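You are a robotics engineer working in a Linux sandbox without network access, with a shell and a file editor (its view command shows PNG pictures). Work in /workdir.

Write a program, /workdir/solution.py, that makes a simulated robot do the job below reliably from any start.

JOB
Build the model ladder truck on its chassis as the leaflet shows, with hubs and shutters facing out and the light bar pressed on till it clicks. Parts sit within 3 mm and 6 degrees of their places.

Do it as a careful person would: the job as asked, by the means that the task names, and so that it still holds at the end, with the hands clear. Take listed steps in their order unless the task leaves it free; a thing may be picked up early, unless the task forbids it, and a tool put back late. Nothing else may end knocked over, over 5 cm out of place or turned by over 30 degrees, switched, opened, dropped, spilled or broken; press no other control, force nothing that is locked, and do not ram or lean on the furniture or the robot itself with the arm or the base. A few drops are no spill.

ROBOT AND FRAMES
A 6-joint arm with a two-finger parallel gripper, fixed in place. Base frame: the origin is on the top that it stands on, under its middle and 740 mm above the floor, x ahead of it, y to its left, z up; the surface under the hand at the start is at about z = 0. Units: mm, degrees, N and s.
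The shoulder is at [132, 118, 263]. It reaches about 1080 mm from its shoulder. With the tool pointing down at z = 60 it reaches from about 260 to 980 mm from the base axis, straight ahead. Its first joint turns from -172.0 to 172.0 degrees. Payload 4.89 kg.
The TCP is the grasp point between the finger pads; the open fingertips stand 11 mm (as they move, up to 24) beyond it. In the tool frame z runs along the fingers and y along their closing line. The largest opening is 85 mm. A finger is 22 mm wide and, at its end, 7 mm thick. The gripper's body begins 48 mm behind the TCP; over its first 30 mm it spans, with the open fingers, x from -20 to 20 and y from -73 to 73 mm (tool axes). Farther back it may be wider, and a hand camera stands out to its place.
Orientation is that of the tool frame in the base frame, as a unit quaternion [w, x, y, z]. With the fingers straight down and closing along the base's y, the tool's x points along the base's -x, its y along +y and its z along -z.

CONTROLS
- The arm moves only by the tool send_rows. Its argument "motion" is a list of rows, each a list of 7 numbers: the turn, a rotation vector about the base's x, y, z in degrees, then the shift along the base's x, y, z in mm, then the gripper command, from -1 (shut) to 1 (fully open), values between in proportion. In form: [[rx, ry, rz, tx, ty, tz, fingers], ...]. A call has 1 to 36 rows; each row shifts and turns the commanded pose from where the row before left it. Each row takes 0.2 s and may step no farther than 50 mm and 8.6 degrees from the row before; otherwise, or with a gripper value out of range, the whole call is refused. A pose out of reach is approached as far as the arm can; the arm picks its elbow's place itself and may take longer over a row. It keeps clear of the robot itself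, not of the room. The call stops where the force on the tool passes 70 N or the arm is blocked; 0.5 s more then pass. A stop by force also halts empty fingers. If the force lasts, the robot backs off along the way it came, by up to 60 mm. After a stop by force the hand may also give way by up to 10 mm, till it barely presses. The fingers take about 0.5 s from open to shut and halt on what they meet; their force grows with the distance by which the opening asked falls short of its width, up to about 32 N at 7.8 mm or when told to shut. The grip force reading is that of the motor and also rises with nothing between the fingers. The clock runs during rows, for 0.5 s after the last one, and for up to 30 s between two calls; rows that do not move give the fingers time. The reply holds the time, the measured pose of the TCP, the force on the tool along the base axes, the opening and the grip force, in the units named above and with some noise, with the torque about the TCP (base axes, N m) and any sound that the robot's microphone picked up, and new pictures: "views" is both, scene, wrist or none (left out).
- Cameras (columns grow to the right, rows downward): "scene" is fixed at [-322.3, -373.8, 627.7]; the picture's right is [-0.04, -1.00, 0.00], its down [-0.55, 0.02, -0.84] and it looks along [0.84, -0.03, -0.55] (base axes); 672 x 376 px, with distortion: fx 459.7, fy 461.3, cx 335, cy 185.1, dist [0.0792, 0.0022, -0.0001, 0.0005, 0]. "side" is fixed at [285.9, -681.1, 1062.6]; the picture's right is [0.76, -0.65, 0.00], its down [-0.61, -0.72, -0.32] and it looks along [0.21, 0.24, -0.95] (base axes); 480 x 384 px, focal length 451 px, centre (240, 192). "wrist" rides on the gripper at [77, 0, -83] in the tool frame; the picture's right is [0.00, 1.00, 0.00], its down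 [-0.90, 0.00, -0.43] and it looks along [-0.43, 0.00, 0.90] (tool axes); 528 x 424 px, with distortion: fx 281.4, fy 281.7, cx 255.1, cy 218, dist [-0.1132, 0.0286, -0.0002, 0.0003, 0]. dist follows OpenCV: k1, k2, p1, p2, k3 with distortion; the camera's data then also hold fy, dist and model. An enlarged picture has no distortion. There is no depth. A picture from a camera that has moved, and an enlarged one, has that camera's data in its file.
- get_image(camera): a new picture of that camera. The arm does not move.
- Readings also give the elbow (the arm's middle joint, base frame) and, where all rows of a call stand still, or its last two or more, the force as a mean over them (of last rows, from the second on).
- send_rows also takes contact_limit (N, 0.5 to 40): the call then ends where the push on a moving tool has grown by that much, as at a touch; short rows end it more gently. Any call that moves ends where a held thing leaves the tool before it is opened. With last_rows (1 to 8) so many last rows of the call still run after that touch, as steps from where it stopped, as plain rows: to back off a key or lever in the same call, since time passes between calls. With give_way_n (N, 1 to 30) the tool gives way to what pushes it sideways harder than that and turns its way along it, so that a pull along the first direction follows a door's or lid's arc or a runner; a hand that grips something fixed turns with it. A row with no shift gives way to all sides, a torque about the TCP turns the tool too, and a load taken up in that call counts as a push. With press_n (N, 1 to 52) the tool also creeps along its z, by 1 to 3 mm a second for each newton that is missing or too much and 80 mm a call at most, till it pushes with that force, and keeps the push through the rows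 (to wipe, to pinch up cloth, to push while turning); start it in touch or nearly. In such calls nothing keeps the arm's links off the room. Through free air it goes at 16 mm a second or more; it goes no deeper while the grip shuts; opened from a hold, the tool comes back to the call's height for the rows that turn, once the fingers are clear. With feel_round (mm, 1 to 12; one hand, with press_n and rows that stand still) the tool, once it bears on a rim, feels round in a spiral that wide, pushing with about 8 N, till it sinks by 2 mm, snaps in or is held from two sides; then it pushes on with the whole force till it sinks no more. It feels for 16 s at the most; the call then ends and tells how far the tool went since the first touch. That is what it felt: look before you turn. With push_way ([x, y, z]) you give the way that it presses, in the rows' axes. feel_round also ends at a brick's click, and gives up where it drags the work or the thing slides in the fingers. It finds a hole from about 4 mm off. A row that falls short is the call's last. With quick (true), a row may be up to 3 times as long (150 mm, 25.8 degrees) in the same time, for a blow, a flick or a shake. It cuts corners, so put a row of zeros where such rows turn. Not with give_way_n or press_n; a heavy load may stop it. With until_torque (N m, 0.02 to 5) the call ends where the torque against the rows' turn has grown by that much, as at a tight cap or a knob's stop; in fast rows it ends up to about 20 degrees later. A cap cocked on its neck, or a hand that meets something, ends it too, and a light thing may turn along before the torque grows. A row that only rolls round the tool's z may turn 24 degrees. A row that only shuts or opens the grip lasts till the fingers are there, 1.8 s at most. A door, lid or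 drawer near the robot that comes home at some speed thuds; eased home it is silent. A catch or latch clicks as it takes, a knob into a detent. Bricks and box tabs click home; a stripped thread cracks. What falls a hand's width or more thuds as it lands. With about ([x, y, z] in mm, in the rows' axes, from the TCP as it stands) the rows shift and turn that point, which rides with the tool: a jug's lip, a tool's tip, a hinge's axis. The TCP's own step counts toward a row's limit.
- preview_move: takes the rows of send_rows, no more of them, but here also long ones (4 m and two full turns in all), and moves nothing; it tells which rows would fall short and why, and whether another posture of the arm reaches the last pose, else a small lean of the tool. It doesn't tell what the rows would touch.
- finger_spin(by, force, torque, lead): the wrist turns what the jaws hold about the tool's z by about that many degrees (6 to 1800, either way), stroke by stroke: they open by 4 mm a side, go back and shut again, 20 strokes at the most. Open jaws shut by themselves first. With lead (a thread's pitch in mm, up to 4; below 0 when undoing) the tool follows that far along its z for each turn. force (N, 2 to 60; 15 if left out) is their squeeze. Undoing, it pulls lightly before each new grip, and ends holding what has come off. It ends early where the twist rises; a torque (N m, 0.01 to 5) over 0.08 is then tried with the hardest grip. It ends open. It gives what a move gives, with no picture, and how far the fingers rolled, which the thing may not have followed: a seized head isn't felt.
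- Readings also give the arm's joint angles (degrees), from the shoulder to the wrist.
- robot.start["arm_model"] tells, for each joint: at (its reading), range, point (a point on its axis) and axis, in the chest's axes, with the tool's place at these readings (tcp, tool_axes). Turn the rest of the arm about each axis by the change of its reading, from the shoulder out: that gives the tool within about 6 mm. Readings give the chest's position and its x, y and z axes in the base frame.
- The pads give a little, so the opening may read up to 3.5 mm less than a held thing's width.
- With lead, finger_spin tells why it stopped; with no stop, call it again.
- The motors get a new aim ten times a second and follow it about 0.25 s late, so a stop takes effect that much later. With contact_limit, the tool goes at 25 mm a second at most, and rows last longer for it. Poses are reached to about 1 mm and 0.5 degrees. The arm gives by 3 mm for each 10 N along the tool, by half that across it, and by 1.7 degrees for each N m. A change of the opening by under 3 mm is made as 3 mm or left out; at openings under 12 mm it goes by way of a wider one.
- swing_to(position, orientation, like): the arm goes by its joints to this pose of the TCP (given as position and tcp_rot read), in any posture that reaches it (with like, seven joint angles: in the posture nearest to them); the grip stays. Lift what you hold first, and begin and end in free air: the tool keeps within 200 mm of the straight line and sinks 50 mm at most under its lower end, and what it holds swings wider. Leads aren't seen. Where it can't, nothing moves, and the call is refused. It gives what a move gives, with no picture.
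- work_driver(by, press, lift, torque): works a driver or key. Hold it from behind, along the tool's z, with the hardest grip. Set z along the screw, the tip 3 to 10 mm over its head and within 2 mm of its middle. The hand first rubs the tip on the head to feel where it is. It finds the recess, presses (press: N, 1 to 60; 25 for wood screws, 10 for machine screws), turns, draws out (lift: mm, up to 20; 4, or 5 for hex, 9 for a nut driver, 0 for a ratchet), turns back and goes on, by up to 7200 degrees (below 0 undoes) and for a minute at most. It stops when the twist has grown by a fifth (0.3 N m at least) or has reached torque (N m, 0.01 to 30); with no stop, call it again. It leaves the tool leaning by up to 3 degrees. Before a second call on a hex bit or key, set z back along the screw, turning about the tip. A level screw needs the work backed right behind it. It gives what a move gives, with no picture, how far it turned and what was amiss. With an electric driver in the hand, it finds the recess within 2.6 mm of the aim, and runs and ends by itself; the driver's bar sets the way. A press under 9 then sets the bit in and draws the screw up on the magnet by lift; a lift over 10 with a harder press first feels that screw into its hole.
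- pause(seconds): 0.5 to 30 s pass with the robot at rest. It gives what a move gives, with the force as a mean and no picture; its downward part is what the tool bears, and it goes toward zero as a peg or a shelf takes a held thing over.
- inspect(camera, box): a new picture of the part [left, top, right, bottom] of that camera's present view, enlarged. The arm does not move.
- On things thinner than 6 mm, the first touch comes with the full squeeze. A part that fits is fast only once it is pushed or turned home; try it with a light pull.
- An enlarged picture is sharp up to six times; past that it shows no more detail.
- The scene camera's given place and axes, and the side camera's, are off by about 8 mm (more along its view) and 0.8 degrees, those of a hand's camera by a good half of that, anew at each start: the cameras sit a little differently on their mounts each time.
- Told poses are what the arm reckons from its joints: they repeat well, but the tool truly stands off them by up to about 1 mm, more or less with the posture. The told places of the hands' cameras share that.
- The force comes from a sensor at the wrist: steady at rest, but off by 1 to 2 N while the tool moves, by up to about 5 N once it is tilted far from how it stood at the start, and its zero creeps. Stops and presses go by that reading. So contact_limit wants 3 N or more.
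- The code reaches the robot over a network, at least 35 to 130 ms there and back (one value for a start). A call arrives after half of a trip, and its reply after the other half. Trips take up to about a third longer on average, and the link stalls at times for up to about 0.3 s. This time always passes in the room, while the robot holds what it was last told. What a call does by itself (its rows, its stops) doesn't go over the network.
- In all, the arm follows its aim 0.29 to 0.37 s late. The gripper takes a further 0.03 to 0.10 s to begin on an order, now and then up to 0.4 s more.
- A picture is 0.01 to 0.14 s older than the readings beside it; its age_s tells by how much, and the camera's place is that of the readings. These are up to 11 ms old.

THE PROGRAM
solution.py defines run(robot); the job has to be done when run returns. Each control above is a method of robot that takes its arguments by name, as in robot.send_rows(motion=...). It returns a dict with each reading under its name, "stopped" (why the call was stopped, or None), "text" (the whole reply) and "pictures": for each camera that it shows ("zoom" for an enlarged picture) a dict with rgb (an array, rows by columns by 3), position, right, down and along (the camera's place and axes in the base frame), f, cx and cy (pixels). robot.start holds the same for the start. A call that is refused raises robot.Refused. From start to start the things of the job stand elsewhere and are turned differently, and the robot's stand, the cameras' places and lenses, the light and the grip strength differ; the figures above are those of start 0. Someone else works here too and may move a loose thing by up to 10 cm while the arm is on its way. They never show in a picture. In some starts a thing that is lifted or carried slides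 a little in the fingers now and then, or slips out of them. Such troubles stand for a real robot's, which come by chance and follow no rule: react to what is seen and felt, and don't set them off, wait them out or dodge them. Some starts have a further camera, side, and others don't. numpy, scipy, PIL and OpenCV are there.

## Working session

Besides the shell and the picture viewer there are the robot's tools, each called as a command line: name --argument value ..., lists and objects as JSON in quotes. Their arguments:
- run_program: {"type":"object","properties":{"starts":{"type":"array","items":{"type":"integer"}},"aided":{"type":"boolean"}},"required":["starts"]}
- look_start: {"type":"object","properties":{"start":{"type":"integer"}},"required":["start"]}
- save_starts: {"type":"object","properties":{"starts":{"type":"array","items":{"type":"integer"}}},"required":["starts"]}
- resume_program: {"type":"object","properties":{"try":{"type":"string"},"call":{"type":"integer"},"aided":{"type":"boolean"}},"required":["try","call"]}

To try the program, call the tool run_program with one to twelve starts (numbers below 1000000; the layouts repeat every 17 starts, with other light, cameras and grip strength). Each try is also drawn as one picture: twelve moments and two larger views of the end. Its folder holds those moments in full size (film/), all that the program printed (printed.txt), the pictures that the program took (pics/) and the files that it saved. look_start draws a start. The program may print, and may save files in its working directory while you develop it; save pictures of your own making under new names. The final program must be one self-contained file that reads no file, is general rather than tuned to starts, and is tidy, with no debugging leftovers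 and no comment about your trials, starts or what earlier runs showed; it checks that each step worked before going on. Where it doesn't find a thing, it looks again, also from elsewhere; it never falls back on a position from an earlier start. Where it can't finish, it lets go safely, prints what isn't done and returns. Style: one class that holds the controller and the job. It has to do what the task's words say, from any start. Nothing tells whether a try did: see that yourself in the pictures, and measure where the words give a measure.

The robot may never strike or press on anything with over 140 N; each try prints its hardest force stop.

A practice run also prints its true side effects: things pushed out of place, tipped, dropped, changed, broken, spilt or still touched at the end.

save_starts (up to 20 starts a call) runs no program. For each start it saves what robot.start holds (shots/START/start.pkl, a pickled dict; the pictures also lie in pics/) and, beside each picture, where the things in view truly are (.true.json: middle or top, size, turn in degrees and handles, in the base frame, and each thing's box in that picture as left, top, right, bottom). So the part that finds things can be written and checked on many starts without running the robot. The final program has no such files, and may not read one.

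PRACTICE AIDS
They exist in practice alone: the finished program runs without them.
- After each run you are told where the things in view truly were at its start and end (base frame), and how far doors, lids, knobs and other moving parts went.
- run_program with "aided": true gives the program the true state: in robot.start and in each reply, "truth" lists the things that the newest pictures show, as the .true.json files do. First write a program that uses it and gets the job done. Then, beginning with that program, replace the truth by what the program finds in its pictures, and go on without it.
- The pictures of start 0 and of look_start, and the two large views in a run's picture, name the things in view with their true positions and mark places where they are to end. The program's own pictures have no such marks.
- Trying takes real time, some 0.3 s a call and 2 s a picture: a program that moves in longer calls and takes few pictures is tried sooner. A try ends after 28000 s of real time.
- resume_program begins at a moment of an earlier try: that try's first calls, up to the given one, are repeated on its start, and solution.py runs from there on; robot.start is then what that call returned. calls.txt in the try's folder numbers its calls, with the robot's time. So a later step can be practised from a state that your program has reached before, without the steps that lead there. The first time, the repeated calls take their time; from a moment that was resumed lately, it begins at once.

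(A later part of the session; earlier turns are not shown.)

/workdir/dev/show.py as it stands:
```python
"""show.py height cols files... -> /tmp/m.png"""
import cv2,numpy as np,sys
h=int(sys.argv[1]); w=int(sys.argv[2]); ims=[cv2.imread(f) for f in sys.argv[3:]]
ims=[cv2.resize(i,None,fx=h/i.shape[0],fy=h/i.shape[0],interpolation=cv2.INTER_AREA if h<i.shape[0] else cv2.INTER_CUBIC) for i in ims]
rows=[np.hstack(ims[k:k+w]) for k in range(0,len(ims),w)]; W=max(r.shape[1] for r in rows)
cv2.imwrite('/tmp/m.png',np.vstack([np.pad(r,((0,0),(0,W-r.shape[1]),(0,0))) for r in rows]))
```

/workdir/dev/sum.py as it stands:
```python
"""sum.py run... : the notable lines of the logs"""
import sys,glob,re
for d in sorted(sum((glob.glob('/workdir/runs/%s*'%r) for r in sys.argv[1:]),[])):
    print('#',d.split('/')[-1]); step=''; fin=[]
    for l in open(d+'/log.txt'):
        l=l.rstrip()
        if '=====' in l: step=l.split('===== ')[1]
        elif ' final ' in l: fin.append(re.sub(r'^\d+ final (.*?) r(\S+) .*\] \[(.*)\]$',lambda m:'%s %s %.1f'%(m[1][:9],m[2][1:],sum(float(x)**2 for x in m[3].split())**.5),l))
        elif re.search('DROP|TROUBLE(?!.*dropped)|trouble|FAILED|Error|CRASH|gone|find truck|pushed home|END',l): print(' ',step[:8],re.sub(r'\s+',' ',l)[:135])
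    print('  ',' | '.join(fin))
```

run_program --starts '[211,1003,1009,1010,1014,1015]'

```text
start 211: the program ran to its end; ended at 2013 s after 1449 calls; force stops 0; side effects: none; picture: runs/033_start211/film.png
truly, at the start (base frame, mm): model truck chassis middle [661.0, -428.0, 34.0], turned -45.0 degrees; model wheel middle [521.0, -435.0, 23.0], turned -45.0 degrees; model wheel middle [565.0, -479.0, 23.0], turned -45.0 degrees; model wheel middle [609.0, -522.0, 23.0], turned -45.0 degrees; model wheel middle [653.0, -566.0, 23.0], turned -45.0 degrees; silver bumper middle [483.0, -346.0, 18.0], turned 98.0 degrees; cab floor middle [487.0, -232.0, 24.0], turned -45.0 degrees; red cab shell middle [420.0, -298.0, 28.0], turned -45.0 degrees; white cab roof middle [393.0, -467.0, 18.0], turned 88.0 degrees; silver pump house middle [353.0, -207.0, 30.0], turned 61.0 degrees; blue water tank middle [908.0, -611.0, 26.0], turned -41.0 degrees; red side locker middle [821.0, -614.0, 23.0], turned -45.0 degrees; red side locker middle [826.0, -723.0, 23.0], turned 48.0 degrees; silver top deck middle [718.0, -696.0, 17.0], turned -137.0 degrees; yellow ladder pivot middle [604.0, -663.0, 24.0], turned -71.0 degrees; black ladder rest middle [284.0, -349.0, 22.0], turned -61.0 degrees
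truly, at the end (base frame, mm): model truck chassis middle [661.0, -428.0, 34.0], turned -45.0 degrees; model wheel middle [593.0, -394.0, 37.0], turned -45.0 degrees; model wheel middle [715.0, -448.0, 37.0], turned 135.0 degrees; model wheel middle [681.0, -482.0, 37.0], turned 135.0 degrees; model wheel middle [626.0, -361.0, 37.0], turned -45.0 degrees; silver bumper middle [581.0, -349.0, 48.0], turned -45.0 degrees; cab floor middle [610.0, -378.0, 68.0], turned -45.0 degrees; red cab shell middle [610.0, -378.0, 75.0], turned -45.0 degrees; white cab roof middle [609.0, -378.0, 99.0], turned -45.0 degrees; silver pump house middle [643.0, -412.0, 74.0], turned 135.0 degrees; blue water tank middle [697.0, -465.0, 70.0], turned -45.0 degrees; red side locker middle [713.0, -450.0, 67.0], turned 135.0 degrees; red side locker middle [681.0, -481.0, 67.0], turned -45.0 degrees; silver top deck middle [697.0, -465.0, 89.0], turned -45.0 degrees; yellow ladder pivot middle [719.0, -488.0, 105.0], turned -45.0 degrees; black ladder rest middle [643.0, -412.0, 102.0], turned 135.0 degrees
At the wheel: the wheel has slipped out of the fingers.
At the bumper: the fingers did not get the bumper.
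At the deck: the deck is not where it was.
At the deck: the deck has slipped out of the fingers.
At the upper ladder: the upper ladder has slipped out of the fingers.
At the upper ladder: the upper ladder is not where it was.
The truck is built.

start 1003: the program ran to its end; ended at 1407 s after 1091 calls; force stops 0; side effects: none; picture: runs/033_start1003/film.png
truly, at the start (base frame, mm): model truck chassis middle [590.0, -358.0, 34.0], turned -45.0 degrees; model wheel middle [450.0, -364.0, 23.0], turned -45.0 degrees; model wheel middle [494.0, -408.0, 23.0], turned -45.0 degrees; model wheel middle [538.0, -452.0, 23.0], turned -45.0 degrees; model wheel middle [582.0, -496.0, 23.0], turned -45.0 degrees; silver bumper middle [367.0, -85.0, 18.0], turned -142.0 degrees; cab floor middle [467.0, -180.0, 24.0], turned 180.0 degrees; red cab shell middle [385.0, -260.0, 28.0], turned -62.0 degrees; white cab roof middle [227.0, -309.0, 18.0], turned -110.0 degrees; silver pump house middle [195.0, -228.0, 30.0], turned 103.0 degrees; blue water tank middle [791.0, -503.0, 26.0], turned -45.0 degrees; red side locker middle [750.0, -544.0, 23.0], turned -45.0 degrees; red side locker middle [668.0, -575.0, 23.0], turned 62.0 degrees; silver top deck middle [714.0, -715.0, 17.0], turned 100.0 degrees; yellow ladder pivot middle [533.0, -604.0, 24.0], turned -31.0 degrees; black ladder rest middle [337.0, -106.0, 22.0], turned 40.0 degrees
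truly, at the end (base frame, mm): model truck chassis middle [561.0, -367.0, 34.0], turned -47.0 degrees; model wheel middle [614.0, -388.0, 37.0], turned 133.0 degrees; model wheel middle [494.0, -331.0, 37.0], turned -47.0 degrees; model wheel middle [578.0, -422.0, 37.0], turned 133.0 degrees; model wheel middle [529.0, -298.0, 37.0], turned -47.0 degrees; silver bumper middle [484.0, -285.0, 48.0], turned -46.0 degrees; cab floor middle [512.0, -315.0, 68.0], turned -47.0 degrees; red cab shell middle [511.0, -314.0, 75.0], turned -47.0 degrees; white cab roof middle [511.0, -314.0, 99.0], turned -47.0 degrees; silver pump house middle [544.0, -350.0, 74.0], turned 133.0 degrees; blue water tank middle [596.0, -404.0, 70.0], turned -46.0 degrees; red side locker middle [580.0, -420.0, 67.0], turned -47.0 degrees; red side locker middle [613.0, -389.0, 67.0], turned 133.0 degrees; silver top deck middle [596.0, -405.0, 89.0], turned -46.0 degrees; yellow ladder pivot middle [618.0, -427.0, 105.0], turned 133.0 degrees; black ladder rest middle [544.0, -350.0, 102.0], turned 133.0 degrees
At the wheel: the truck is not where it was.
At the bumper: the bumper has slipped out of the fingers.
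At the deck: the deck has slipped out of the fingers.
The truck is built.

start 1009: the program ran to its end; ended at 1493 s after 1071 calls; force stops 0; side effects: none; picture: runs/033_start1009/film.png
truly, at the start (base frame, mm): model truck chassis middle [770.0, 114.0, 34.0], turned 0.0 degrees; model wheel middle [676.0, 11.0, 23.0], turned 0.0 degrees; model wheel middle [738.0, 11.0, 23.0], turned 0.0 degrees; model wheel middle [800.0, 11.0, 23.0], turned 0.0 degrees; model wheel middle [862.0, 11.0, 23.0], turned 0.0 degrees; silver bumper middle [502.0, 207.0, 16.0], turned 34.0 degrees; cab floor middle [420.0, -54.0, 24.0], turned -180.0 degrees; red cab shell middle [526.0, 28.0, 28.0], turned -64.0 degrees; white cab roof middle [379.0, 112.0, 16.0], turned 75.0 degrees; silver pump house middle [463.0, 122.0, 30.0], turned 118.0 degrees; blue water tank middle [1080.0, 196.0, 26.0], turned 119.0 degrees; red side locker middle [944.0, 114.0, 23.0], turned -89.0 degrees; red side locker middle [1101.0, 42.0, 23.0], turned -3.0 degrees; silver top deck middle [1015.0, -22.0, 17.0], turned 0.0 degrees; yellow ladder pivot middle [993.0, -118.0, 24.0], turned -135.0 degrees; black ladder rest middle [564.0, -129.0, 22.0], turned -126.0 degrees
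truly, at the end (base frame, mm): model truck chassis middle [770.0, 114.0, 34.0], turned 0.0 degrees; model wheel middle [698.0, 90.0, 37.0], turned 0.0 degrees; model wheel middle [698.0, 137.0, 37.0], turned -180.0 degrees; model wheel middle [822.0, 90.0, 37.0], turned -180.0 degrees; model wheel middle [822.0, 137.0, 37.0], turned 0.0 degrees; silver bumper middle [658.0, 114.0, 48.0], turned 0.0 degrees; cab floor middle [698.0, 114.0, 68.0], turned 0.0 degrees; red cab shell middle [698.0, 114.0, 75.0], turned 0.0 degrees; white cab roof middle [699.0, 114.0, 99.0], turned 0.0 degrees; silver pump house middle [746.0, 114.0, 74.0], turned 1.0 degrees; blue water tank middle [822.0, 114.0, 70.0], turned 0.0 degrees; red side locker middle [822.0, 136.0, 67.0], turned -180.0 degrees; red side locker middle [822.0, 91.0, 67.0], turned 0.0 degrees; silver top deck middle [822.0, 114.0, 89.0], turned 0.0 degrees; yellow ladder pivot middle [854.0, 114.0, 105.0], turned 180.0 degrees; black ladder rest middle [746.0, 114.0, 102.0], turned -179.0 degrees
The truck is built.

start 1010: the program ran to its end; ended at 1211 s after 1117 calls; force stops 0; side effects: none; picture: runs/033_start1010/film.png
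truly, at the start (base frame, mm): model truck chassis middle [661.0, -428.0, 34.0], turned -45.0 degrees; model wheel middle [521.0, -435.0, 23.0], turned -45.0 degrees; model wheel middle [565.0, -479.0, 23.0], turned -45.0 degrees; model wheel middle [609.0, -522.0, 23.0], turned -45.0 degrees; model wheel middle [653.0, -566.0, 23.0], turned -45.0 degrees; silver bumper middle [483.0, -346.0, 18.0], turned 98.0 degrees; cab floor middle [487.0, -232.0, 24.0], turned -45.0 degrees; red cab shell middle [420.0, -298.0, 28.0], turned -45.0 degrees; white cab roof middle [393.0, -467.0, 18.0], turned 88.0 degrees; silver pump house middle [353.0, -207.0, 30.0], turned 61.0 degrees; blue water tank middle [908.0, -611.0, 26.0], turned -41.0 degrees; red side locker middle [821.0, -614.0, 23.0], turned -45.0 degrees; red side locker middle [826.0, -723.0, 23.0], turned 48.0 degrees; silver top deck middle [718.0, -696.0, 17.0], turned -137.0 degrees; yellow ladder pivot middle [604.0, -663.0, 24.0], turned -71.0 degrees; black ladder rest middle [284.0, -349.0, 22.0], turned -61.0 degrees
truly, at the end (base frame, mm): model truck chassis middle [661.0, -428.0, 34.0], turned -45.0 degrees; model wheel middle [593.0, -394.0, 37.0], turned -45.0 degrees; model wheel middle [626.0, -361.0, 37.0], turned 135.0 degrees; model wheel middle [680.0, -482.0, 37.0], turned 135.0 degrees; model wheel middle [714.0, -449.0, 37.0], turned -45.0 degrees; silver bumper middle [582.0, -349.0, 48.0], turned -43.0 degrees; cab floor middle [610.0, -378.0, 68.0], turned -45.0 degrees; red cab shell middle [610.0, -378.0, 75.0], turned -45.0 degrees; white cab roof middle [609.0, -378.0, 99.0], turned -45.0 degrees; silver pump house middle [643.0, -411.0, 74.0], turned 135.0 degrees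; blue water tank middle [697.0, -465.0, 70.0], turned -45.0 degrees; red side locker middle [713.0, -449.0, 67.0], turned 135.0 degrees; red side locker middle [839.0, -753.0, 16.0], turned 22.0 degrees; silver top deck middle [718.0, -696.0, 17.0], turned -137.0 degrees; yellow ladder pivot middle [604.0, -663.0, 24.0], turned -71.0 degrees; black ladder rest middle [284.0, -349.0, 22.0], turned -61.0 degrees
At the locker: the locker has slipped out of the fingers.
At the locker: there is no way to take the locker.
At the locker: there is no way to take the locker.
At the locker: there is no way to take the locker.
At the locker: there is no way to take the locker.
At the locker: there is no way to take the locker.
At the locker: there is no way to take the locker.
At the locker: there is no way to take the locker.
At the locker: there is no way to take the locker.
At the locker: there is no way to take the locker.
At the locker: there is no way to take the locker.
At the locker: there is no way to take the locker.
At the locker: there is no way to take the locker.
At the locker: there is no way to take the locker.
Stopped: the locker could not be mounted.
Not mounted: locker, deck, ladder rest, pivot, lower ladder, light bar, upper ladder.

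start 1014: the program ran to its end; ended at 2180 s after 1472 calls; force stops 0; side effects: none; picture: runs/033_start1014/film.png
truly, at the start (base frame, mm): model truck chassis middle [661.0, -428.0, 34.0], turned -45.0 degrees; model wheel middle [521.0, -435.0, 23.0], turned -45.0 degrees; model wheel middle [565.0, -479.0, 23.0], turned -45.0 degrees; model wheel middle [609.0, -522.0, 23.0], turned -45.0 degrees; model wheel middle [653.0, -566.0, 23.0], turned -45.0 degrees; silver bumper middle [331.0, -338.0, 18.0], turned 151.0 degrees; cab floor middle [543.0, -177.0, 22.0], turned 118.0 degrees; red cab shell middle [427.0, -161.0, 28.0], turned 8.0 degrees; white cab roof middle [426.0, -410.0, 18.0], turned 144.0 degrees; silver pump house middle [260.0, -301.0, 30.0], turned 79.0 degrees; blue water tank middle [918.0, -588.0, 26.0], turned -145.0 degrees; red side locker middle [821.0, -614.0, 23.0], turned -45.0 degrees; red side locker middle [673.0, -723.0, 23.0], turned -132.0 degrees; silver top deck middle [727.0, -769.0, 17.0], turned 63.0 degrees; yellow ladder pivot middle [700.0, -614.0, 24.0], turned 137.0 degrees; black ladder rest middle [436.0, -312.0, 22.0], turned -143.0 degrees
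truly, at the end (base frame, mm): model truck chassis middle [661.0, -428.0, 34.0], turned -45.0 degrees; model wheel middle [593.0, -394.0, 37.0], turned -45.0 degrees; model wheel middle [627.0, -360.0, 37.0], turned 135.0 degrees; model wheel middle [681.0, -482.0, 37.0], turned 135.0 degrees; model wheel middle [714.0, -449.0, 37.0], turned -45.0 degrees; silver bumper middle [582.0, -349.0, 48.0], turned -45.0 degrees; cab floor middle [610.0, -378.0, 68.0], turned -45.0 degrees; red cab shell middle [610.0, -378.0, 75.0], turned -45.0 degrees; white cab roof middle [610.0, -378.0, 99.0], turned -45.0 degrees; silver pump house middle [644.0, -411.0, 74.0], turned 135.0 degrees; blue water tank middle [698.0, -465.0, 70.0], turned -45.0 degrees; red side locker middle [713.0, -449.0, 67.0], turned 135.0 degrees; red side locker middle [681.0, -481.0, 67.0], turned -45.0 degrees; silver top deck middle [698.0, -465.0, 89.0], turned -45.0 degrees; yellow ladder pivot middle [720.0, -487.0, 105.0], turned -45.0 degrees; black ladder rest middle [644.0, -412.0, 102.0], turned -45.0 degrees
At the wheel: the wheel has slipped out of the fingers.
At the cab roof: the fingers did not get the cab roof.
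At the pump house: the pump house has slipped out of the fingers.
At the tank: the tank has slipped out of the fingers.
At the locker: the locker has slipped out of the fingers.
At the locker: the locker has slipped out of the fingers.
At the ladder rest: the ladder rest has slipped out of the fingers.
At the upper ladder: the upper ladder has slipped out of the fingers.
The truck is built.

start 1015: the program ran to its end; ended at 1670 s after 1168 calls; force stops 0; side effects: none; picture: runs/033_start1015/film.png
truly, at the start (base frame, mm): model truck chassis middle [625.0, -393.0, 34.0], turned -45.0 degrees; model wheel middle [486.0, -399.0, 23.0], turned -45.0 degrees; model wheel middle [530.0, -443.0, 23.0], turned -45.0 degrees; model wheel middle [573.0, -487.0, 23.0], turned -45.0 degrees; model wheel middle [617.0, -531.0, 23.0], turned -45.0 degrees; silver bumper middle [462.0, -191.0, 18.0], turned 18.0 degrees; cab floor middle [344.0, -247.0, 24.0], turned -87.0 degrees; red cab shell middle [216.0, -305.0, 28.0], turned 25.0 degrees; white cab roof middle [383.0, -123.0, 18.0], turned -29.0 degrees; silver pump house middle [415.0, -323.0, 30.0], turned -105.0 degrees; blue water tank middle [818.0, -532.0, 26.0], turned -54.0 degrees; red side locker middle [786.0, -579.0, 23.0], turned -45.0 degrees; red side locker middle [877.0, -626.0, 23.0], turned 51.0 degrees; silver top deck middle [697.0, -693.0, 17.0], turned -87.0 degrees; yellow ladder pivot middle [561.0, -658.0, 24.0], turned 109.0 degrees; black ladder rest middle [523.0, -139.0, 7.0], turned 167.0 degrees
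truly, at the end (base frame, mm): model truck chassis middle [625.0, -393.0, 34.0], turned -45.0 degrees; model wheel middle [558.0, -359.0, 37.0], turned -45.0 degrees; model wheel middle [591.0, -326.0, 37.0], turned 135.0 degrees; model wheel middle [645.0, -447.0, 37.0], turned 135.0 degrees; model wheel middle [679.0, -413.0, 37.0], turned -45.0 degrees; silver bumper middle [546.0, -314.0, 48.0], turned -45.0 degrees; cab floor middle [575.0, -342.0, 68.0], turned -45.0 degrees; red cab shell middle [574.0, -342.0, 75.0], turned -45.0 degrees; white cab roof middle [574.0, -342.0, 99.0], turned -45.0 degrees; silver pump house middle [608.0, -376.0, 74.0], turned -45.0 degrees; blue water tank middle [662.0, -430.0, 70.0], turned 135.0 degrees; red side locker middle [646.0, -446.0, 67.0], turned -45.0 degrees; red side locker middle [678.0, -414.0, 67.0], turned 135.0 degrees; silver top deck middle [662.0, -429.0, 89.0], turned -45.0 degrees; yellow ladder pivot middle [685.0, -453.0, 105.0], turned 135.0 degrees; black ladder rest middle [608.0, -377.0, 102.0], turned 135.0 degrees
The truck is built.
```

```bash
cd /workdir && python dev/sum.py 033 | cut -c1-200 | uniq -f3 | head -80; awk '/===== locker/{c++} c>=2' runs/033_start1010/log.txt | cut -c1-200 | head -50; ls runs/033_start1010/fits | tail -22 | tr '\n' ' '
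```

```text
# 033_start1003
  wheel 108 TROUBLE the truck is not where it was
  wheel 172 find truck r0.75 s0.79 c0.95 n3039 lead inf [-14.13 -27.3 -0.49 -0.08 0.1 -1.68]
  bumper 375 TROUBLE the bumper has slipped out of the fingers
  deck 780 TROUBLE the deck has slipped out of the fingers
  light ba 1035 pushed home 0.4 [1. 0.3 0.3]
  end 1091 END real 1881 s
   wheel .52 0.6 | wheel .63 0.7 | wheel .63 0.3 | wheel .56 0.3 | bell .65 0.4 | locker .55 0.4 | locker .61 1.2 | ladder st 0.8 | pivot .74 0.8 | light bar .73 0.9 | upper lad .70 0.6
# 033_start1009
  end 1071 END real 1846 s
   wheel .61 0.3 | wheel .49 0.4 | wheel .58 0.2 | wheel .62 0.5 | bell .65 0.7 | locker .58 1.2 | locker .60 1.3 | ladder st 1.2 | pivot .69 0.6 | light bar .74 1.0 | upper lad .69 0.4
# 033_start1010
  locker 593 TROUBLE the locker has slipped out of the fingers
  locker 634 TROUBLE there is no way to take the locker
  locker 1115 FAILED Traceback (most recent call last):
  locker  raise RuntimeError(f"the {step.name} could not be mounted")
  locker RuntimeError: the locker could not be mounted
  locker 1117 END real 1257 s
   
  wheel 187 TROUBLE the wheel has slipped out of the fingers
  cab roof 467 TROUBLE the fingers did not get the cab roof
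  pump hou 565 TROUBLE the pump house has slipped out of the fingers
  tank 656 TROUBLE the tank has slipped out of the fingers
  locker 877 TROUBLE the locker has slipped out of the fingers
  ladder r 1163 TROUBLE the ladder rest has slipped out of the fingers
  upper la 1378 TROUBLE the upper ladder has slipped out of the fingers
  end 1472 END real 2630 s
   wheel .60 0.7 | wheel .64 0.4 | wheel .53 0.6 | wheel .65 1.0 | bell .66 0.4 | locker .60 2.1 | locker .56 1.0 | ladder st 0.5 | pivot .69 0.9 | light bar .68 0.8 | upper lad .69 0.9
# 033_start1015
  end 1168 END real 1940 s
   wheel .64 0.2 | wheel .61 0.2 | wheel .64 0.1 | wheel .58 0.1 | bell .65 0.8 | locker .52 2.2 | locker .55 1.3 | ladder st 0.4 | pivot .72 0.4 | light bar .73 0.9 | upper lad .66 1.2
# 033_start211
  wheel 190 TROUBLE the wheel has slipped out of the fingers
  bumper 350 TROUBLE the fingers did not get the bumper
  deck 790 TROUBLE the deck is not where it was
  deck 850 TROUBLE the deck has slipped out of the fingers
  upper la 1106 TROUBLE the upper ladder has slipped out of the fingers
  upper la 1394 TROUBLE the upper ladder is not where it was
  end 1449 END real 2292 s
   wheel .49 0.7 | wheel .59 0.5 | wheel .57 0.2 | wheel .60 0.3 | bell .64 0.8 | locker .49 1.8 | locker .45 1.2 | ladder st 0.8 | pivot .71 0.9 | light bar .71 0.9 | upper lad .58 1.6
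574 ===== locker
580 examine locker r0.82 s0.83 c0.99 n352 lead 679 [ 0.38  0.62 -0.18  0.3   0.07 -0.13]
580 plan w13+29 tip [-2.95 -0.13 19.36] dir [ 0.38 -0.   -0.93] lean 41 cost 11.92  SNATCH
584 pick locker r0.81 s0.83 c0.98 n183 [-0.31  0.14 -0.08 -0.06 -0.06  0.06]
592   shut 17.8 5.0 of 13.4 at [-1.32 -2.29 -2.7  -0.14 -0.3  -0.34] [ 2.6 -2.1  5.3]
593    stopped: stopped in row 6: the held thing left the tool; the commanded pose is now the measured one
593 TROUBLE the locker has slipped out of the fingers
622 search locker True [0.83 0.8  0.69 0.68] [371.03 -28.69   6.59  -0.     1.    -0.01]
631 examine locker r0.79 s0.81 c0.98 n590 lead 11 [ -0.15   0.06  28.4   -0.02 179.91  -0.48]
634 examine locker r0.79 s0.81 c0.98 n772 lead 13 [ -0.24   0.07  28.39  -0.1  179.88  -0.37]
634 TROUBLE there is no way to take the locker
671 examine locker r0.79 s0.81 c0.98 n590 lead 8 [-0.17 -0.29  0.19 -0.51  0.11  0.14]
674 examine locker r0.78 s0.80 c0.98 n770 lead 2 [-0.03 -0.36  0.31 -0.57  0.08  0.1 ]
674 TROUBLE there is no way to take the locker
711 examine locker r0.78 s0.80 c0.97 n592 lead 8 [-0.32  0.55 -0.35 -0.13  0.08  0.11]
714 examine locker r0.78 s0.80 c0.98 n774 lead 11 [-0.25  0.49 -0.27 -0.19  0.03  0.05]
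714 TROUBLE there is no way to take the locker
751 examine locker r0.79 s0.81 c0.98 n589 lead 10 [ 0.08 -0.32  0.1  -0.38  0.01  0.09]
754 examine locker r0.79 s0.81 c0.98 n767 lead 8 [ 0.18 -0.43  0.25 -0.43 -0.03  0.03]
754 TROUBLE there is no way to take the locker
791 examine locker r0.78 s0.79 c0.98 n589 lead 6 [ 0.19 -1.03  0.57 -0.69  0.21  0.26]
794 examine locker r0.76 s0.77 c0.98 n772 lead 8 [ 0.15 -0.7   0.23 -0.68  0.08  0.11]
794 TROUBLE there is no way to take the locker
831 examine locker r0.78 s0.80 c0.98 n592 lead 6 [-0.13  0.4  -0.23 -0.39  0.01  0.09]
834 examine locker r0.78 s0.80 c0.98 n774 lead 10 [-0.04  0.49 -0.28 -0.45  0.    0.04]
834 TROUBLE there is no way to take the locker
871 examine locker r0.80 s0.83 c0.98 n589 lead 8 [-0.24 -0.03 -0.05 -0.36  0.12  0.13]
874 examine locker r0.79 s0.81 c0.97 n771 lead 7 [-0.07 -0.3   0.3  -0.48  0.08  0.07]
874 TROUBLE there is no way to take the locker
911 examine locker r0.79 s0.82 c0.97 n590 lead 3 [-0.01 -0.18 -0.14 -0.4   0.03  0.07]
914 examine locker r0.79 s0.81 c0.97 n771 lead 7 [ 0.11 -0.23 -0.04 -0.46 -0.01  0.01]
914 TROUBLE there is no way to take the locker
951 examine locker r0.75 s0.78 c0.97 n593 lead 2 [-0.21  0.42 -0.14 -0.15  0.07  0.06]
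954 examine locker r0.77 s0.79 c0.98 n772 lead 6 [-0.18  0.24  0.06 -0.21  0.06  0.07]
954 TROUBLE there is no way to take the locker
991 examine locker r0.80 s0.82 c0.98 n589 lead 8 [ 0.2  -0.49  0.02 -0.45  0.04  0.09]
994 examine locker r0.80 s0.82 c0.98 n770 lead 8 [ 0.3  -0.5   0.05 -0.51 -0.02  0.03]
994 TROUBLE there is no way to take the locker
1031 examine locker r0.79 s0.81 c0.98 n589 lead 7 [-0.14 -0.12  0.04 -0.42  0.01  0.06]
1034 examine locker r0.79 s0.81 c0.98 n774 lead 10 [-0.04 -0.23  0.19 -0.5   0.03  0.06]
1034 TROUBLE there is no way to take the locker
1071 examine locker r0.76 s0.78 c0.97 n592 lead 8 [-0.1   0.63 -0.31 -0.08  0.12  0.13]
1074 examine locker r0.76 s0.78 c0.97 n772 lead 5 [ 0.    0.61 -0.26 -0.15  0.04  0.03]
1074 TROUBLE there is no way to take the locker
1111 examine locker r0.80 s0.82 c0.98 n591 lead 10 [-0.12 -0.25  0.09 -0.3   0.02  0.06]
1114 examine locker r0.80 s0.81 c0.98 n767 lead 12 [-0.01 -0.52  0.42 -0.44  0.01  0.06]
1114 TROUBLE there is no way to take the locker
1115 FAILED Traceback (most recent call last):
  File "solution.py", line 2353, in work
    action()
0532_hold_locker.jpg 0543_examine_locker.jpg 0547_pick_locker.jpg 0555_hold_locker.jpg 0558_hold_locker.jpg 0563_hold_locker.jpg 0574_check_locker.jpg 0580_examine_locker.jpg 0584_pick_locker.jpg 0634_examine_locker.jpg 0674_examine_locker.jpg 0714_examine_locker.jpg 0754_examine_locker.jpg 0794_examine_locker.jpg 0834_examine_locker.jpg 0874_examine_locker.jpg 0914_examine_locker.jpg 0954_examine_locker.jpg 0994_examine_locker.jpg 1034_examine_locker.jpg 1074_examine_locker.jpg 1114_examine_locker.jpg 
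```

```bash
cd /workdir && sed -n 1,88p dev/arm.py; for r in 033_start211 023_start7 033_start1014 033_start1009 033_start1015; do echo $r; awk '/===== /{on=($3=="locker"||$3=="tank"||$3=="deck")} on' runs/$r/log.txt | grep "plan\|=====\|shut" | cut -c1-150; done; sed -n 100,226p dev/kit.py | grep -n -A14 "def locker"
```

```text
from kit import *


# ---------------------------------------------------------------- the arm and its hand

DOWN = np.diag([-1.0, 1.0, -1.0])
DOWNWARD = np.array([0.0, 0.0, -1.0])
FULL_OPENING = 85.0
BASE_AXIS, SHOULDER_HEIGHT, ARM_OFFSET = np.array([60.0, 0.0, 0.0]), 263.0, 134.0
UPPER_ARM, FOREARM, WRIST_LINK, TOOL_LENGTH, ROLL_LIMIT = 425.0, 392.0, 100.0, 242.0, 173.0


def tip_reach(opening):
    """How far the fingertips stand beyond the TCP."""
    return np.interp(opening, [0, 14, 30, 44, 58, 70, 85], [24.2, 24.4, 23.6, 22.1, 19.6, 16.3, 11.1])


def wrist_of(T):
    """The wrist's place, from the first joint's axis, for one tool pose or a stack of them."""
    return T[..., :3, 3] - TOOL_LENGTH * T[..., :3, 2] - BASE_AXIS


def cramped(T, refused):
    """A cost for having the wrist near the robot's body; inf near a pose that the arm has refused."""
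    wrist = wrist_of(T)
    cost = (np.maximum(340 - np.hypot(wrist[..., 0], wrist[..., 1]), 0) / 50) ** 2
    for other in refused:
        cost = np.where(np.linalg.norm(wrist - wrist_of(other), axis=-1) < 35, np.inf, cost)
    return cost


def wrist_links(T):
    """For tool poses: the first joint's angle (radians), the level axes along and across the arm, the wrist link's
    direction and the place where that link starts, from the first joint's axis."""
    wrist = wrist_of(T)
    radius = np.hypot(wrist[..., 0], wrist[..., 1])
    swing = np.arctan2(wrist[..., 1], wrist[..., 0]) - np.arcsin(ARM_OFFSET / np.maximum(radius, ARM_OFFSET))
    forward = np.stack([np.cos(swing), np.sin(swing), np.zeros_like(swing)], -1)
    across = np.cross([0, 0, 1], forward)
    link = unit(np.cross(T[..., :3, 2], across))
    return swing, forward, across, link, wrist - WRIST_LINK * link


def posture(T):
    """Reach to spare (mm), first and last joint angle (degrees) for one tool pose or a stack of them."""
    swing, forward, _, link, joint = wrist_links(T)
    out = np.sum(joint * forward, -1)
    spare = np.minimum(UPPER_ARM + FOREARM - np.hypot(out, joint[..., 2] - SHOULDER_HEIGHT), out - 70)
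    roll = np.arctan2(np.sum(np.cross(-link, T[..., :3, 0]) * T[..., :3, 2], -1), np.sum(-link * T[..., :3, 0], -1))
    return spare, np.degrees(swing), np.degrees(roll)


def arm_bulk(T):
    """Boxes round the wrist's two housings and the forearm, for one tool pose or a stack of them."""
    _, _, across, link, joint = wrist_links(T)
    back = [0, 0, SHOULDER_HEIGHT] + ARM_OFFSET * across - joint
    span = np.linalg.norm(back, axis=-1, keepdims=True)
    bend = np.arccos(np.clip((FOREARM ** 2 + span ** 2 - UPPER_ARM ** 2) / (2 * FOREARM * span), -1, 1))
    along = (np.cos(bend) * back + np.sin(bend) * np.cross(across, back)) / span
    members = [(joint + 22 * link, (80, 44, 44), link), (joint - 95 * across, (56, 98, 56), link),
               (joint - 127 * across + FOREARM / 2 * along, (FOREARM / 2, 50, 50), along)]
    return np.stack([np.stack(np.broadcast_arrays(BASE_AXIS + middle, half, axis, across, np.cross(axis, across)), -2)
                     for middle, half, axis in members], -3)


def reachable(T, spare=4.0):
    left, _, roll = posture(T)
    return (left > spare) & (np.abs(roll) < ROLL_LIMIT)


def lean_and_yaw(T):
    """The tool's lean (a rotation vector) and its yaw, counted on as the wrist joint does."""
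    lean = turn_between(DOWNWARD, T[:3, 2])
    yaw = heading(cv2.Rodrigues(lean)[0].T @ -T[:3, 0])
    _, swing, roll = posture(T)
    return lean, swing - roll + wrapped(yaw - swing + roll)


def between(A, B, step, angle):
    """Poses from A to B, both included, along a straight line and within the wrist's range."""
    (lean_a, yaw_a), (lean_b, yaw_b) = lean_and_yaw(A), lean_and_yaw(B)
    turning = abs(yaw_b - yaw_a) + np.degrees(np.linalg.norm(lean_b - lean_a))
    count = int(max(1, np.ceil(apart(A, B)[0] / step), np.ceil(turning / angle)))
    return np.array([pose(A[:3, 3] + s * (B[:3, 3] - A[:3, 3]), cv2.Rodrigues(lean_a + s * (lean_b - lean_a))[0]
                          @ turn("z", yaw_a + s * (yaw_b - yaw_a)) @ DOWN) for s in np.linspace(0, 1, count + 1)])


def helix(start, way, length, radius, pitch=1.8, twist=0.0):
033_start211
606 ===== tank
612 plan w30+14 tip [-8.07  0.   21.98] dir [ 0.5   0.   -0.87] lean 30 cost 6.53  
622   shut 30.0 3.8 of 30.0 at [-0.05 -0.25  0.13  0.13 -0.02  0.27] [ 2.4 -3.2  2. ]
643 ===== locker
649 plan w13+14 tip [-13.74   0.    17.06] dir [ 0.17  0.   -0.98] lean 10 cost 9.66 [0.   0.   1.   8.64] 
659   shut 13.2 4.5 of 13.4 at [-0.05  0.66 -0.06  0.14  0.3  -0.17] [ 0.4 -0.9  0.1]
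676 plan w13+14 tip [-0.   0.  24.5] dir [ 0.  0. -1.] lean 0 cost 4.41  
686   shut 13.2 4.9 of 13.4 at [ 0.35 -0.36  0.1   0.23  0.16  0.07] [-0.5 -0.2 -0.1]
707 ===== locker
713 plan w13+29 tip [-2.95 -0.12 19.36] dir [ 0.38  0.   -0.93] lean 41 cost 11.92  SNATCH
726   shut 13.6 5.3 of 13.4 at [-1.63 -3.21 -3.84  0.43 -0.37 -0.54] [ 2.3 -2.4  4.9]
746 plan w13+14 tip [-0.   0.  24.5] dir [ 0.  0. -1.] lean 0 cost 4.4  
756   shut 13.2 4.9 of 13.4 at [ 0.77  0.07 -0.14  0.22 -0.05 -0.15] [-0.3  0.  -0.2]
777 ===== deck
786 plan w58+26 tip [-1.53  0.    3.41] dir [-0.5   0.   -0.87] lean 30 cost 12.69  SNATCH
800 plan w58+26 tip [-1.52  0.    3.42] dir [-0.5   0.   -0.87] lean 30 cost 12.69  SNATCH
812   shut 63.2 5.3 of 58.0 at [ 0.22 -0.18 -2.96 -0.01 -0.12 -0.02] [ 1.1 -2.1  5. ]
836 plan w58+14 tip [0.  0.  2.8] dir [ 0.  0. -1.] lean 0 cost 1.87  
846   shut 58.0 4.9 of 58.0 at [ 0.55 -0.34  0.26  0.12  0.07 -0.21] [ 0.1 -0.2  0. ]
891 plan w58+14 tip [0.  0.  2.8] dir [ 0.  0. -1.] lean 0 cost 1.87  
901   shut 58.0 4.4 of 58.0 at [-0.21  0.53 -0.03 -0.06  0.19 -0.05] [-0.4 -0.4 -0.1]
023_start7
507 ===== tank
513 plan w30+14 tip [-8.07  0.   21.98] dir [ 0.5   0.   -0.87] lean 30 cost 6.58  
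522   shut 30.0 of 30.0 at [-0.29  0.04 -0.1  -0.38 -0.01  0.14] [ 0.7 -0.6 -1.4]
543 ===== locker
549 plan w13+14 tip [-13.74   0.    17.06] dir [ 0.17  0.   -0.98] lean 10 cost 9.72 [0.   0.   1.   8.91] 
558   shut 13.2 of 13.4 at [ 0.1  -0.18  0.61 -0.02  0.43 -0.24] [ 0.  -0.9 -0.6]
577 plan w13+14 tip [-0.   0.  24.5] dir [ 0.  0. -1.] lean 0 cost 4.47  
586   shut 13.6 of 13.4 at [-0.31  0.03  0.2  -0.27  0.18  0.3 ] [-0.3 -0.1  0.9]
607 ===== locker
613 plan w28+14 tip [-3.21 -0.13 20.  ] dir [ 0.38  0.   -0.93] lean 41 cost 11.9  SNATCH
622   shut 13.6 of 28.0 at [-0.1   0.71  0.05 -0.23  0.05 -0.18] [ 0.7 -0.3 -1.6]
645 plan w13+14 tip [-0.   0.  24.5] dir [ 0.  0. -1.] lean 0 cost 4.46  
654   shut 13.2 of 13.4 at [ 0.56  0.6   0.33  0.04  0.31 -0.34] [0.2 0.2 0.1]
692 plan w28+14 tip [-6.76 -1.27 14.  ] dir [-0.64  0.77  0.  ] lean 40 cost 32.07 [ 1.    0.    0.   66.89] 
701   shut 28.1 of 28.0 at [0.44 0.75 0.39 0.23 0.08 0.2 ] [-0.3  0.7  3.3]
726 plan w13+14 tip [-6.47  0.   15.63] dir [-0.64 -0.   -0.77] lean 50 cost 17.32 [0.   0.   1.   8.91] 
735   shut 13.2 of 13.4 at [ 0.22 -0.35 -0.67 -0.42  0.14  0.07] [ 2.2 -0.7 -2.5]
757 plan w13+14 tip [-0.   0.  24.5] dir [ 0.  0. -1.] lean 0 cost 4.46  
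766   shut 13.2 of 13.4 at [-0.28 -0.91 -0.28 -0.33 -0.24 -0.22] [-0.1 -1.1  0.1]
787 ===== deck
796 plan w70+14 tip [ 0.12 -0.    6.27] dir [-0.5   0.   -0.87] lean 30 cost 12.69  SNATCH
805   shut 64.0 of 70.0 at [ 1.74  0.35 -3.24  0.06  0.13 -0.12] [ 2.5 -2.2  4.3]
851 plan w58+14 tip [-11.29   0.     2.22] dir [-0.77  0.    0.64] lean 49 cost 30.3 [ 1.    0.    0.   66.89] 
860   shut 58.0 of 58.0 at [ 0.75 -0.1   0.22 -0.07  0.32  0.01] [0.  0.8 3.8]
885 plan w58+14 tip [-14.21   0.     7.79] dir [-0.64 -0.   -0.77] lean 50 cost 15.34 [0.   0.   1.   8.89] 
894   shut 58.0 of 58.0 at [-0.27 -0.1   0.33 -0.32  0.09  0.04] [0.  1.4 4.3]
919 plan w58+14 tip [0. 0. 8.] dir [0. 0. 1.] lean 0 cost 33.86 [ 0.    0.   -1.   23.89] 
928   shut 58.0 of 58.0 at [ 0.54  0.03 -0.38 -0.02 -0.08  0.12] [ 0.2 -0.8 -0.1]
954 plan w58+14 tip [-10.67   0.     1.11] dir [0.64 0.   0.77] lean 40 cost 31.12 [-1.    0.    0.   66.89] 
963   shut 58.0 of 58.0 at [ 0.09  0.08  0.3   0.27  0.25 -0.01] [-0.1 -0.1  1.5]
988 plan w58+14 tip [-28.84   0.     7.75] dir [ 0.64  0.   -0.77] lean 50 cost 15.34  
997   shut 58.0 of 58.0 at [-0.14 -0.05 -0.63 -0.01  0.28 -0.2 ] [ 2.5 -2.  -3.5]
033_start1014
637 ===== tank
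643 plan w30+24 tip [-0.25 -0.   16.75] dir [-0.46  0.   -0.89] lean 36 cost 10.4  SNATCH
655   shut 34.9 3.8 of 30.0 at [-0.61 -1.03 -1.06  0.12  0.38 -0.1 ] [-0.8 -0.5  5.5]
697 plan w30+24 tip [23.9  -0.   25.99] dir [-0.64 -0.   -0.77] lean 40 cost 10.04  SNATCH
709   shut 32.5 3.5 of 30.0 at [ 1.61  0.32 -1.87 -0.28  0.25 -0.23] [-1.3 -0.7  4.7]
733 plan w30+14 tip [0. 0. 8.] dir [ 0.  0. -1.] lean 0 cost 0.79  
743   shut 29.9 3.3 of 30.0 at [ 0.02 -0.33  0.27  0.33  0.25 -0.16] [-0.4 -0.8  0.9]
764 ===== locker
770 plan w13+14 tip [-18.76   0.     5.22] dir [ 0.17  0.   -0.98] lean 10 cost 9.64 [0.   0.   1.   9.33] 
780   shut 13.3 4.7 of 13.4 at [-0.35  0.36 -0.72  0.28  0.14  0.17] [-0.6 -0.7  1.2]
797 plan w13+25 tip [ 2.07 -0.13  6.17] dir [ 0.26 -0.   -0.97] lean 15 cost 3.88  SNATCH
809   shut 13.6 4.1 of 13.4 at [0.61 0.38 0.17 0.18 0.3  0.05] [-0.3 -0.4  1.1]
826 plan w13+14 tip [-0.   0.  24.5] dir [ 0.  0. -1.] lean 0 cost 4.35  
836   shut 13.3 5.0 of 13.4 at [-0.03 -0.07 -0.41  0.22 -0.12  0.29] [-0.5 -0.5  1.9]
857 ===== locker
866 plan w13+14 tip [-0.   0.  24.5] dir [ 0.  0. -1.] lean 0 cost 4.35  
876   shut 13.3 5.0 of 13.4 at [-0.28  0.49 -0.35 -0.2   0.14 -0.26] [-0.8 -0.3  0.9]
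915 plan w13+14 tip [-0.   0.  24.5] dir [ 0.  0. -1.] lean 0 cost 4.35  
925   shut 13.6 5.0 of 13.4 at [ 0.01  0.1  -0.22  0.14 -0.32  0.22] [-1.3 -0.7  0.9]
967 plan w28+14 tip [ 6.76 -1.27 14.  ] dir [0.64 0.77 0.  ] lean 40 cost 31.99 [-1.    0.    0.   67.31] 
977   shut 28.1 4.7 of 28.0 at [ 0.14 -0.77 -0.13  0.33 -0.16 -0.41] [-1.6 -0.9  1.8]
1000 plan w13+14 tip [ 6.47  0.   15.63] dir [ 0.64  0.   -0.77] lean 50 cost 17.17 [0.   0.   1.   9.33] 
1010   shut 13.3 5.3 of 13.4 at [ 0.27 -0.13 -0.99  0.08 -0.05  0.58] [-2.1 -0.3  0.6]
1030 plan w13+14 tip [-0.   0.  24.5] dir [ 0.  0. -1.] lean 0 cost 4.35  
1040   shut 13.3 5.0 of 13.4 at [-0.38 -0.49 -0.34 -0.15 -0.13  0.28] [-1.1 -0.1  1.9]
1061 ===== deck
1073 plan w58+27 tip [15.03 -0.    5.38] dir [-0.64 -0.   -0.77] lean 40 cost 18.94  SNATCH
1085   shut 63.2 4.6 of 58.0 at [ 2.83 -0.53 -3.28 -0.03  0.19  0.37] [-2.6  1.9  7.5]
1110 plan w58+14 tip [0.  0.  2.8] dir [ 0.  0. -1.] lean 0 cost 1.85  
1120   shut 58.0 4.8 of 58.0 at [-0.04 -0.06  0.05 -0.44 -0.14  0.4 ] [-0.9 -1.   1.2]
033_start1009
480 ===== tank
486 plan w30+26 tip [ 0.5  -0.   16.65] dir [ 0.44 -0.   -0.9 ] lean 36 cost 10.6  SNATCH
499   shut 32.8 3.8 of 30.0 at [ 1.31 -1.24 -3.26 -0.38  0.15 -0.12] [-0.1  0.5  5.9]
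523 plan w30+14 tip [0. 0. 8.] dir [ 0.  0. -1.] lean 0 cost 0.79  
533   shut 29.9 3.8 of 30.0 at [-0.47 -0.28  0.68 -0.11 -0.21 -0.04] [ 0.4 -0.4  0.1]
554 ===== locker
560 plan w13+14 tip [-0.   0.  24.5] dir [ 0.  0. -1.] lean 0 cost 4.41  
570   shut 13.3 4.7 of 13.4 at [-0.24  0.06  0.82  0.14  0.39  0.05] [-0.3  0.1  0.2]
625 ===== locker
631 plan w13+14 tip [-40.27   0.     7.7 ] dir [ 0.34  0.   -0.94] lean 20 cost 11.8 [0.   0.   1.   9.25] 
641   shut 13.3 5.0 of 13.4 at [ 0.24  0.54 -0.33 -0.28 -0.03  0.44] [ 0.3 -0.3  2.9]
658 plan w13+14 tip [-0.   0.  24.5] dir [ 0.  0. -1.] lean 0 cost 4.41  
668   shut 13.6 5.3 of 13.4 at [ 0.3   0.34  0.36 -0.27  0.27  0.04] [-0.1 -0.4  0.5]
689 ===== deck
698 plan w58+14 tip [3.   0.   4.74] dir [ 0.17  0.   -0.98] lean 10 cost 2.82  
708   shut 58.0 4.4 of 58.0 at [ 0.21 -0.16 -0.64 -0.06  0.08  0.07] [-0.1 -0.3  0.5]
033_start1015
481 ===== tank
487 plan w30+14 tip [6. 0. 8.] dir [ 0.  0. -1.] lean 0 cost 1.19  
497   shut 30.1 3.8 of 30.0 at [ 0.5  -0.02  0.09 -0.02  0.25  0.07] [-2.7  1.3  0.6]
518 ===== locker
525 plan w13+14 tip [-9.  0.  3.] dir [ 0.  0. -1.] lean 0 cost 8.76 [0.   0.   1.   8.42] 
535   shut 13.3 4.7 of 13.4 at [-0.04  0.13 -0.4  -0.   -0.03  0.4 ] [-1.9  1.3  0.6]
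552 plan w13+23 tip [-0.05 -0.12 13.2 ] dir [-0.01  0.   -1.  ] lean 30 cost 9.1  SNATCH
564   shut 13.3 5.0 of 13.4 at [ 0.23  0.4  -0.44 -0.01  0.01 -0.19] [-1.3  1.5 -0.8]
584 plan w13+14 tip [-0.   0.  24.5] dir [ 0.  0. -1.] lean 0 cost 4.35  
594   shut 13.3 5.0 of 13.4 at [ 0.26 -0.89 -0.3   0.11 -0.05  0.08] [-2.6  1.   0.5]
615 ===== locker
621 plan w13+14 tip [-0.   0.  24.5] dir [ 0.  0. -1.] lean 0 cost 4.35  
631   shut 13.3 5.0 of 13.4 at [ 0.31 -0.28 -0.57 -0.43  0.16  0.32] [-1.4  0.5  0.3]
652 ===== deck
661 plan w58+14 tip [3.   0.   4.74] dir [ 0.17  0.   -0.98] lean 10 cost 2.84  
671   shut 58.0 4.4 of 58.0 at [-0.29 -0.3  -0.21 -0.33 -0.31 -0.17] [-2.1  1.  -0.1]
43:def locker_kind():
44-    body = (58, 6.7, (0, 28))
45-    shutters = [box((x - 18, x + 18), (-6.9, -6.7), (2, 26), SILVER) for x in (-38, 0, 38)]
46-    handles = [box((x - 5.6, x + 5.6), (-7.0, -6.9), (4.5, 6.2), BLACK) for x in (-38, 0, 38)]
47-    holes = [lathe([(2.9, -0.02), (2.9, 0)], BLACK, pose((47 * k, 0, 0)), 12) for k in SIDES]
48-    model = shape(box(*body, RED, 0.3), *shutters, *handles, *holes)
49-    return kind(model, [body], [("y", *body), ("z", *body)], mistakes=about("z", 180), let_go=4.0)
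50-
51-
52-def deck_kind():
53-    body = (58, 29, (0, 9))
54-    model = shape(box(*body, SILVER, 0.3), peg(32, 0, 9, SILVER, 4.0, chamfer=1.1))
55-    return kind(model, [body, ((28, 36), 4, (9, 15))], [("y", *body), ("z", *body)], mistakes=about("z", 180))
56-
57-
```

```bash
cd /workdir && f=runs/033_start1010/fits; python dev/show.py 300 1 $f/0580_examine_locker.jpg $f/0584_pick_locker.jpg $f/0634_examine_locker.jpg
```

```text
(no output)
```

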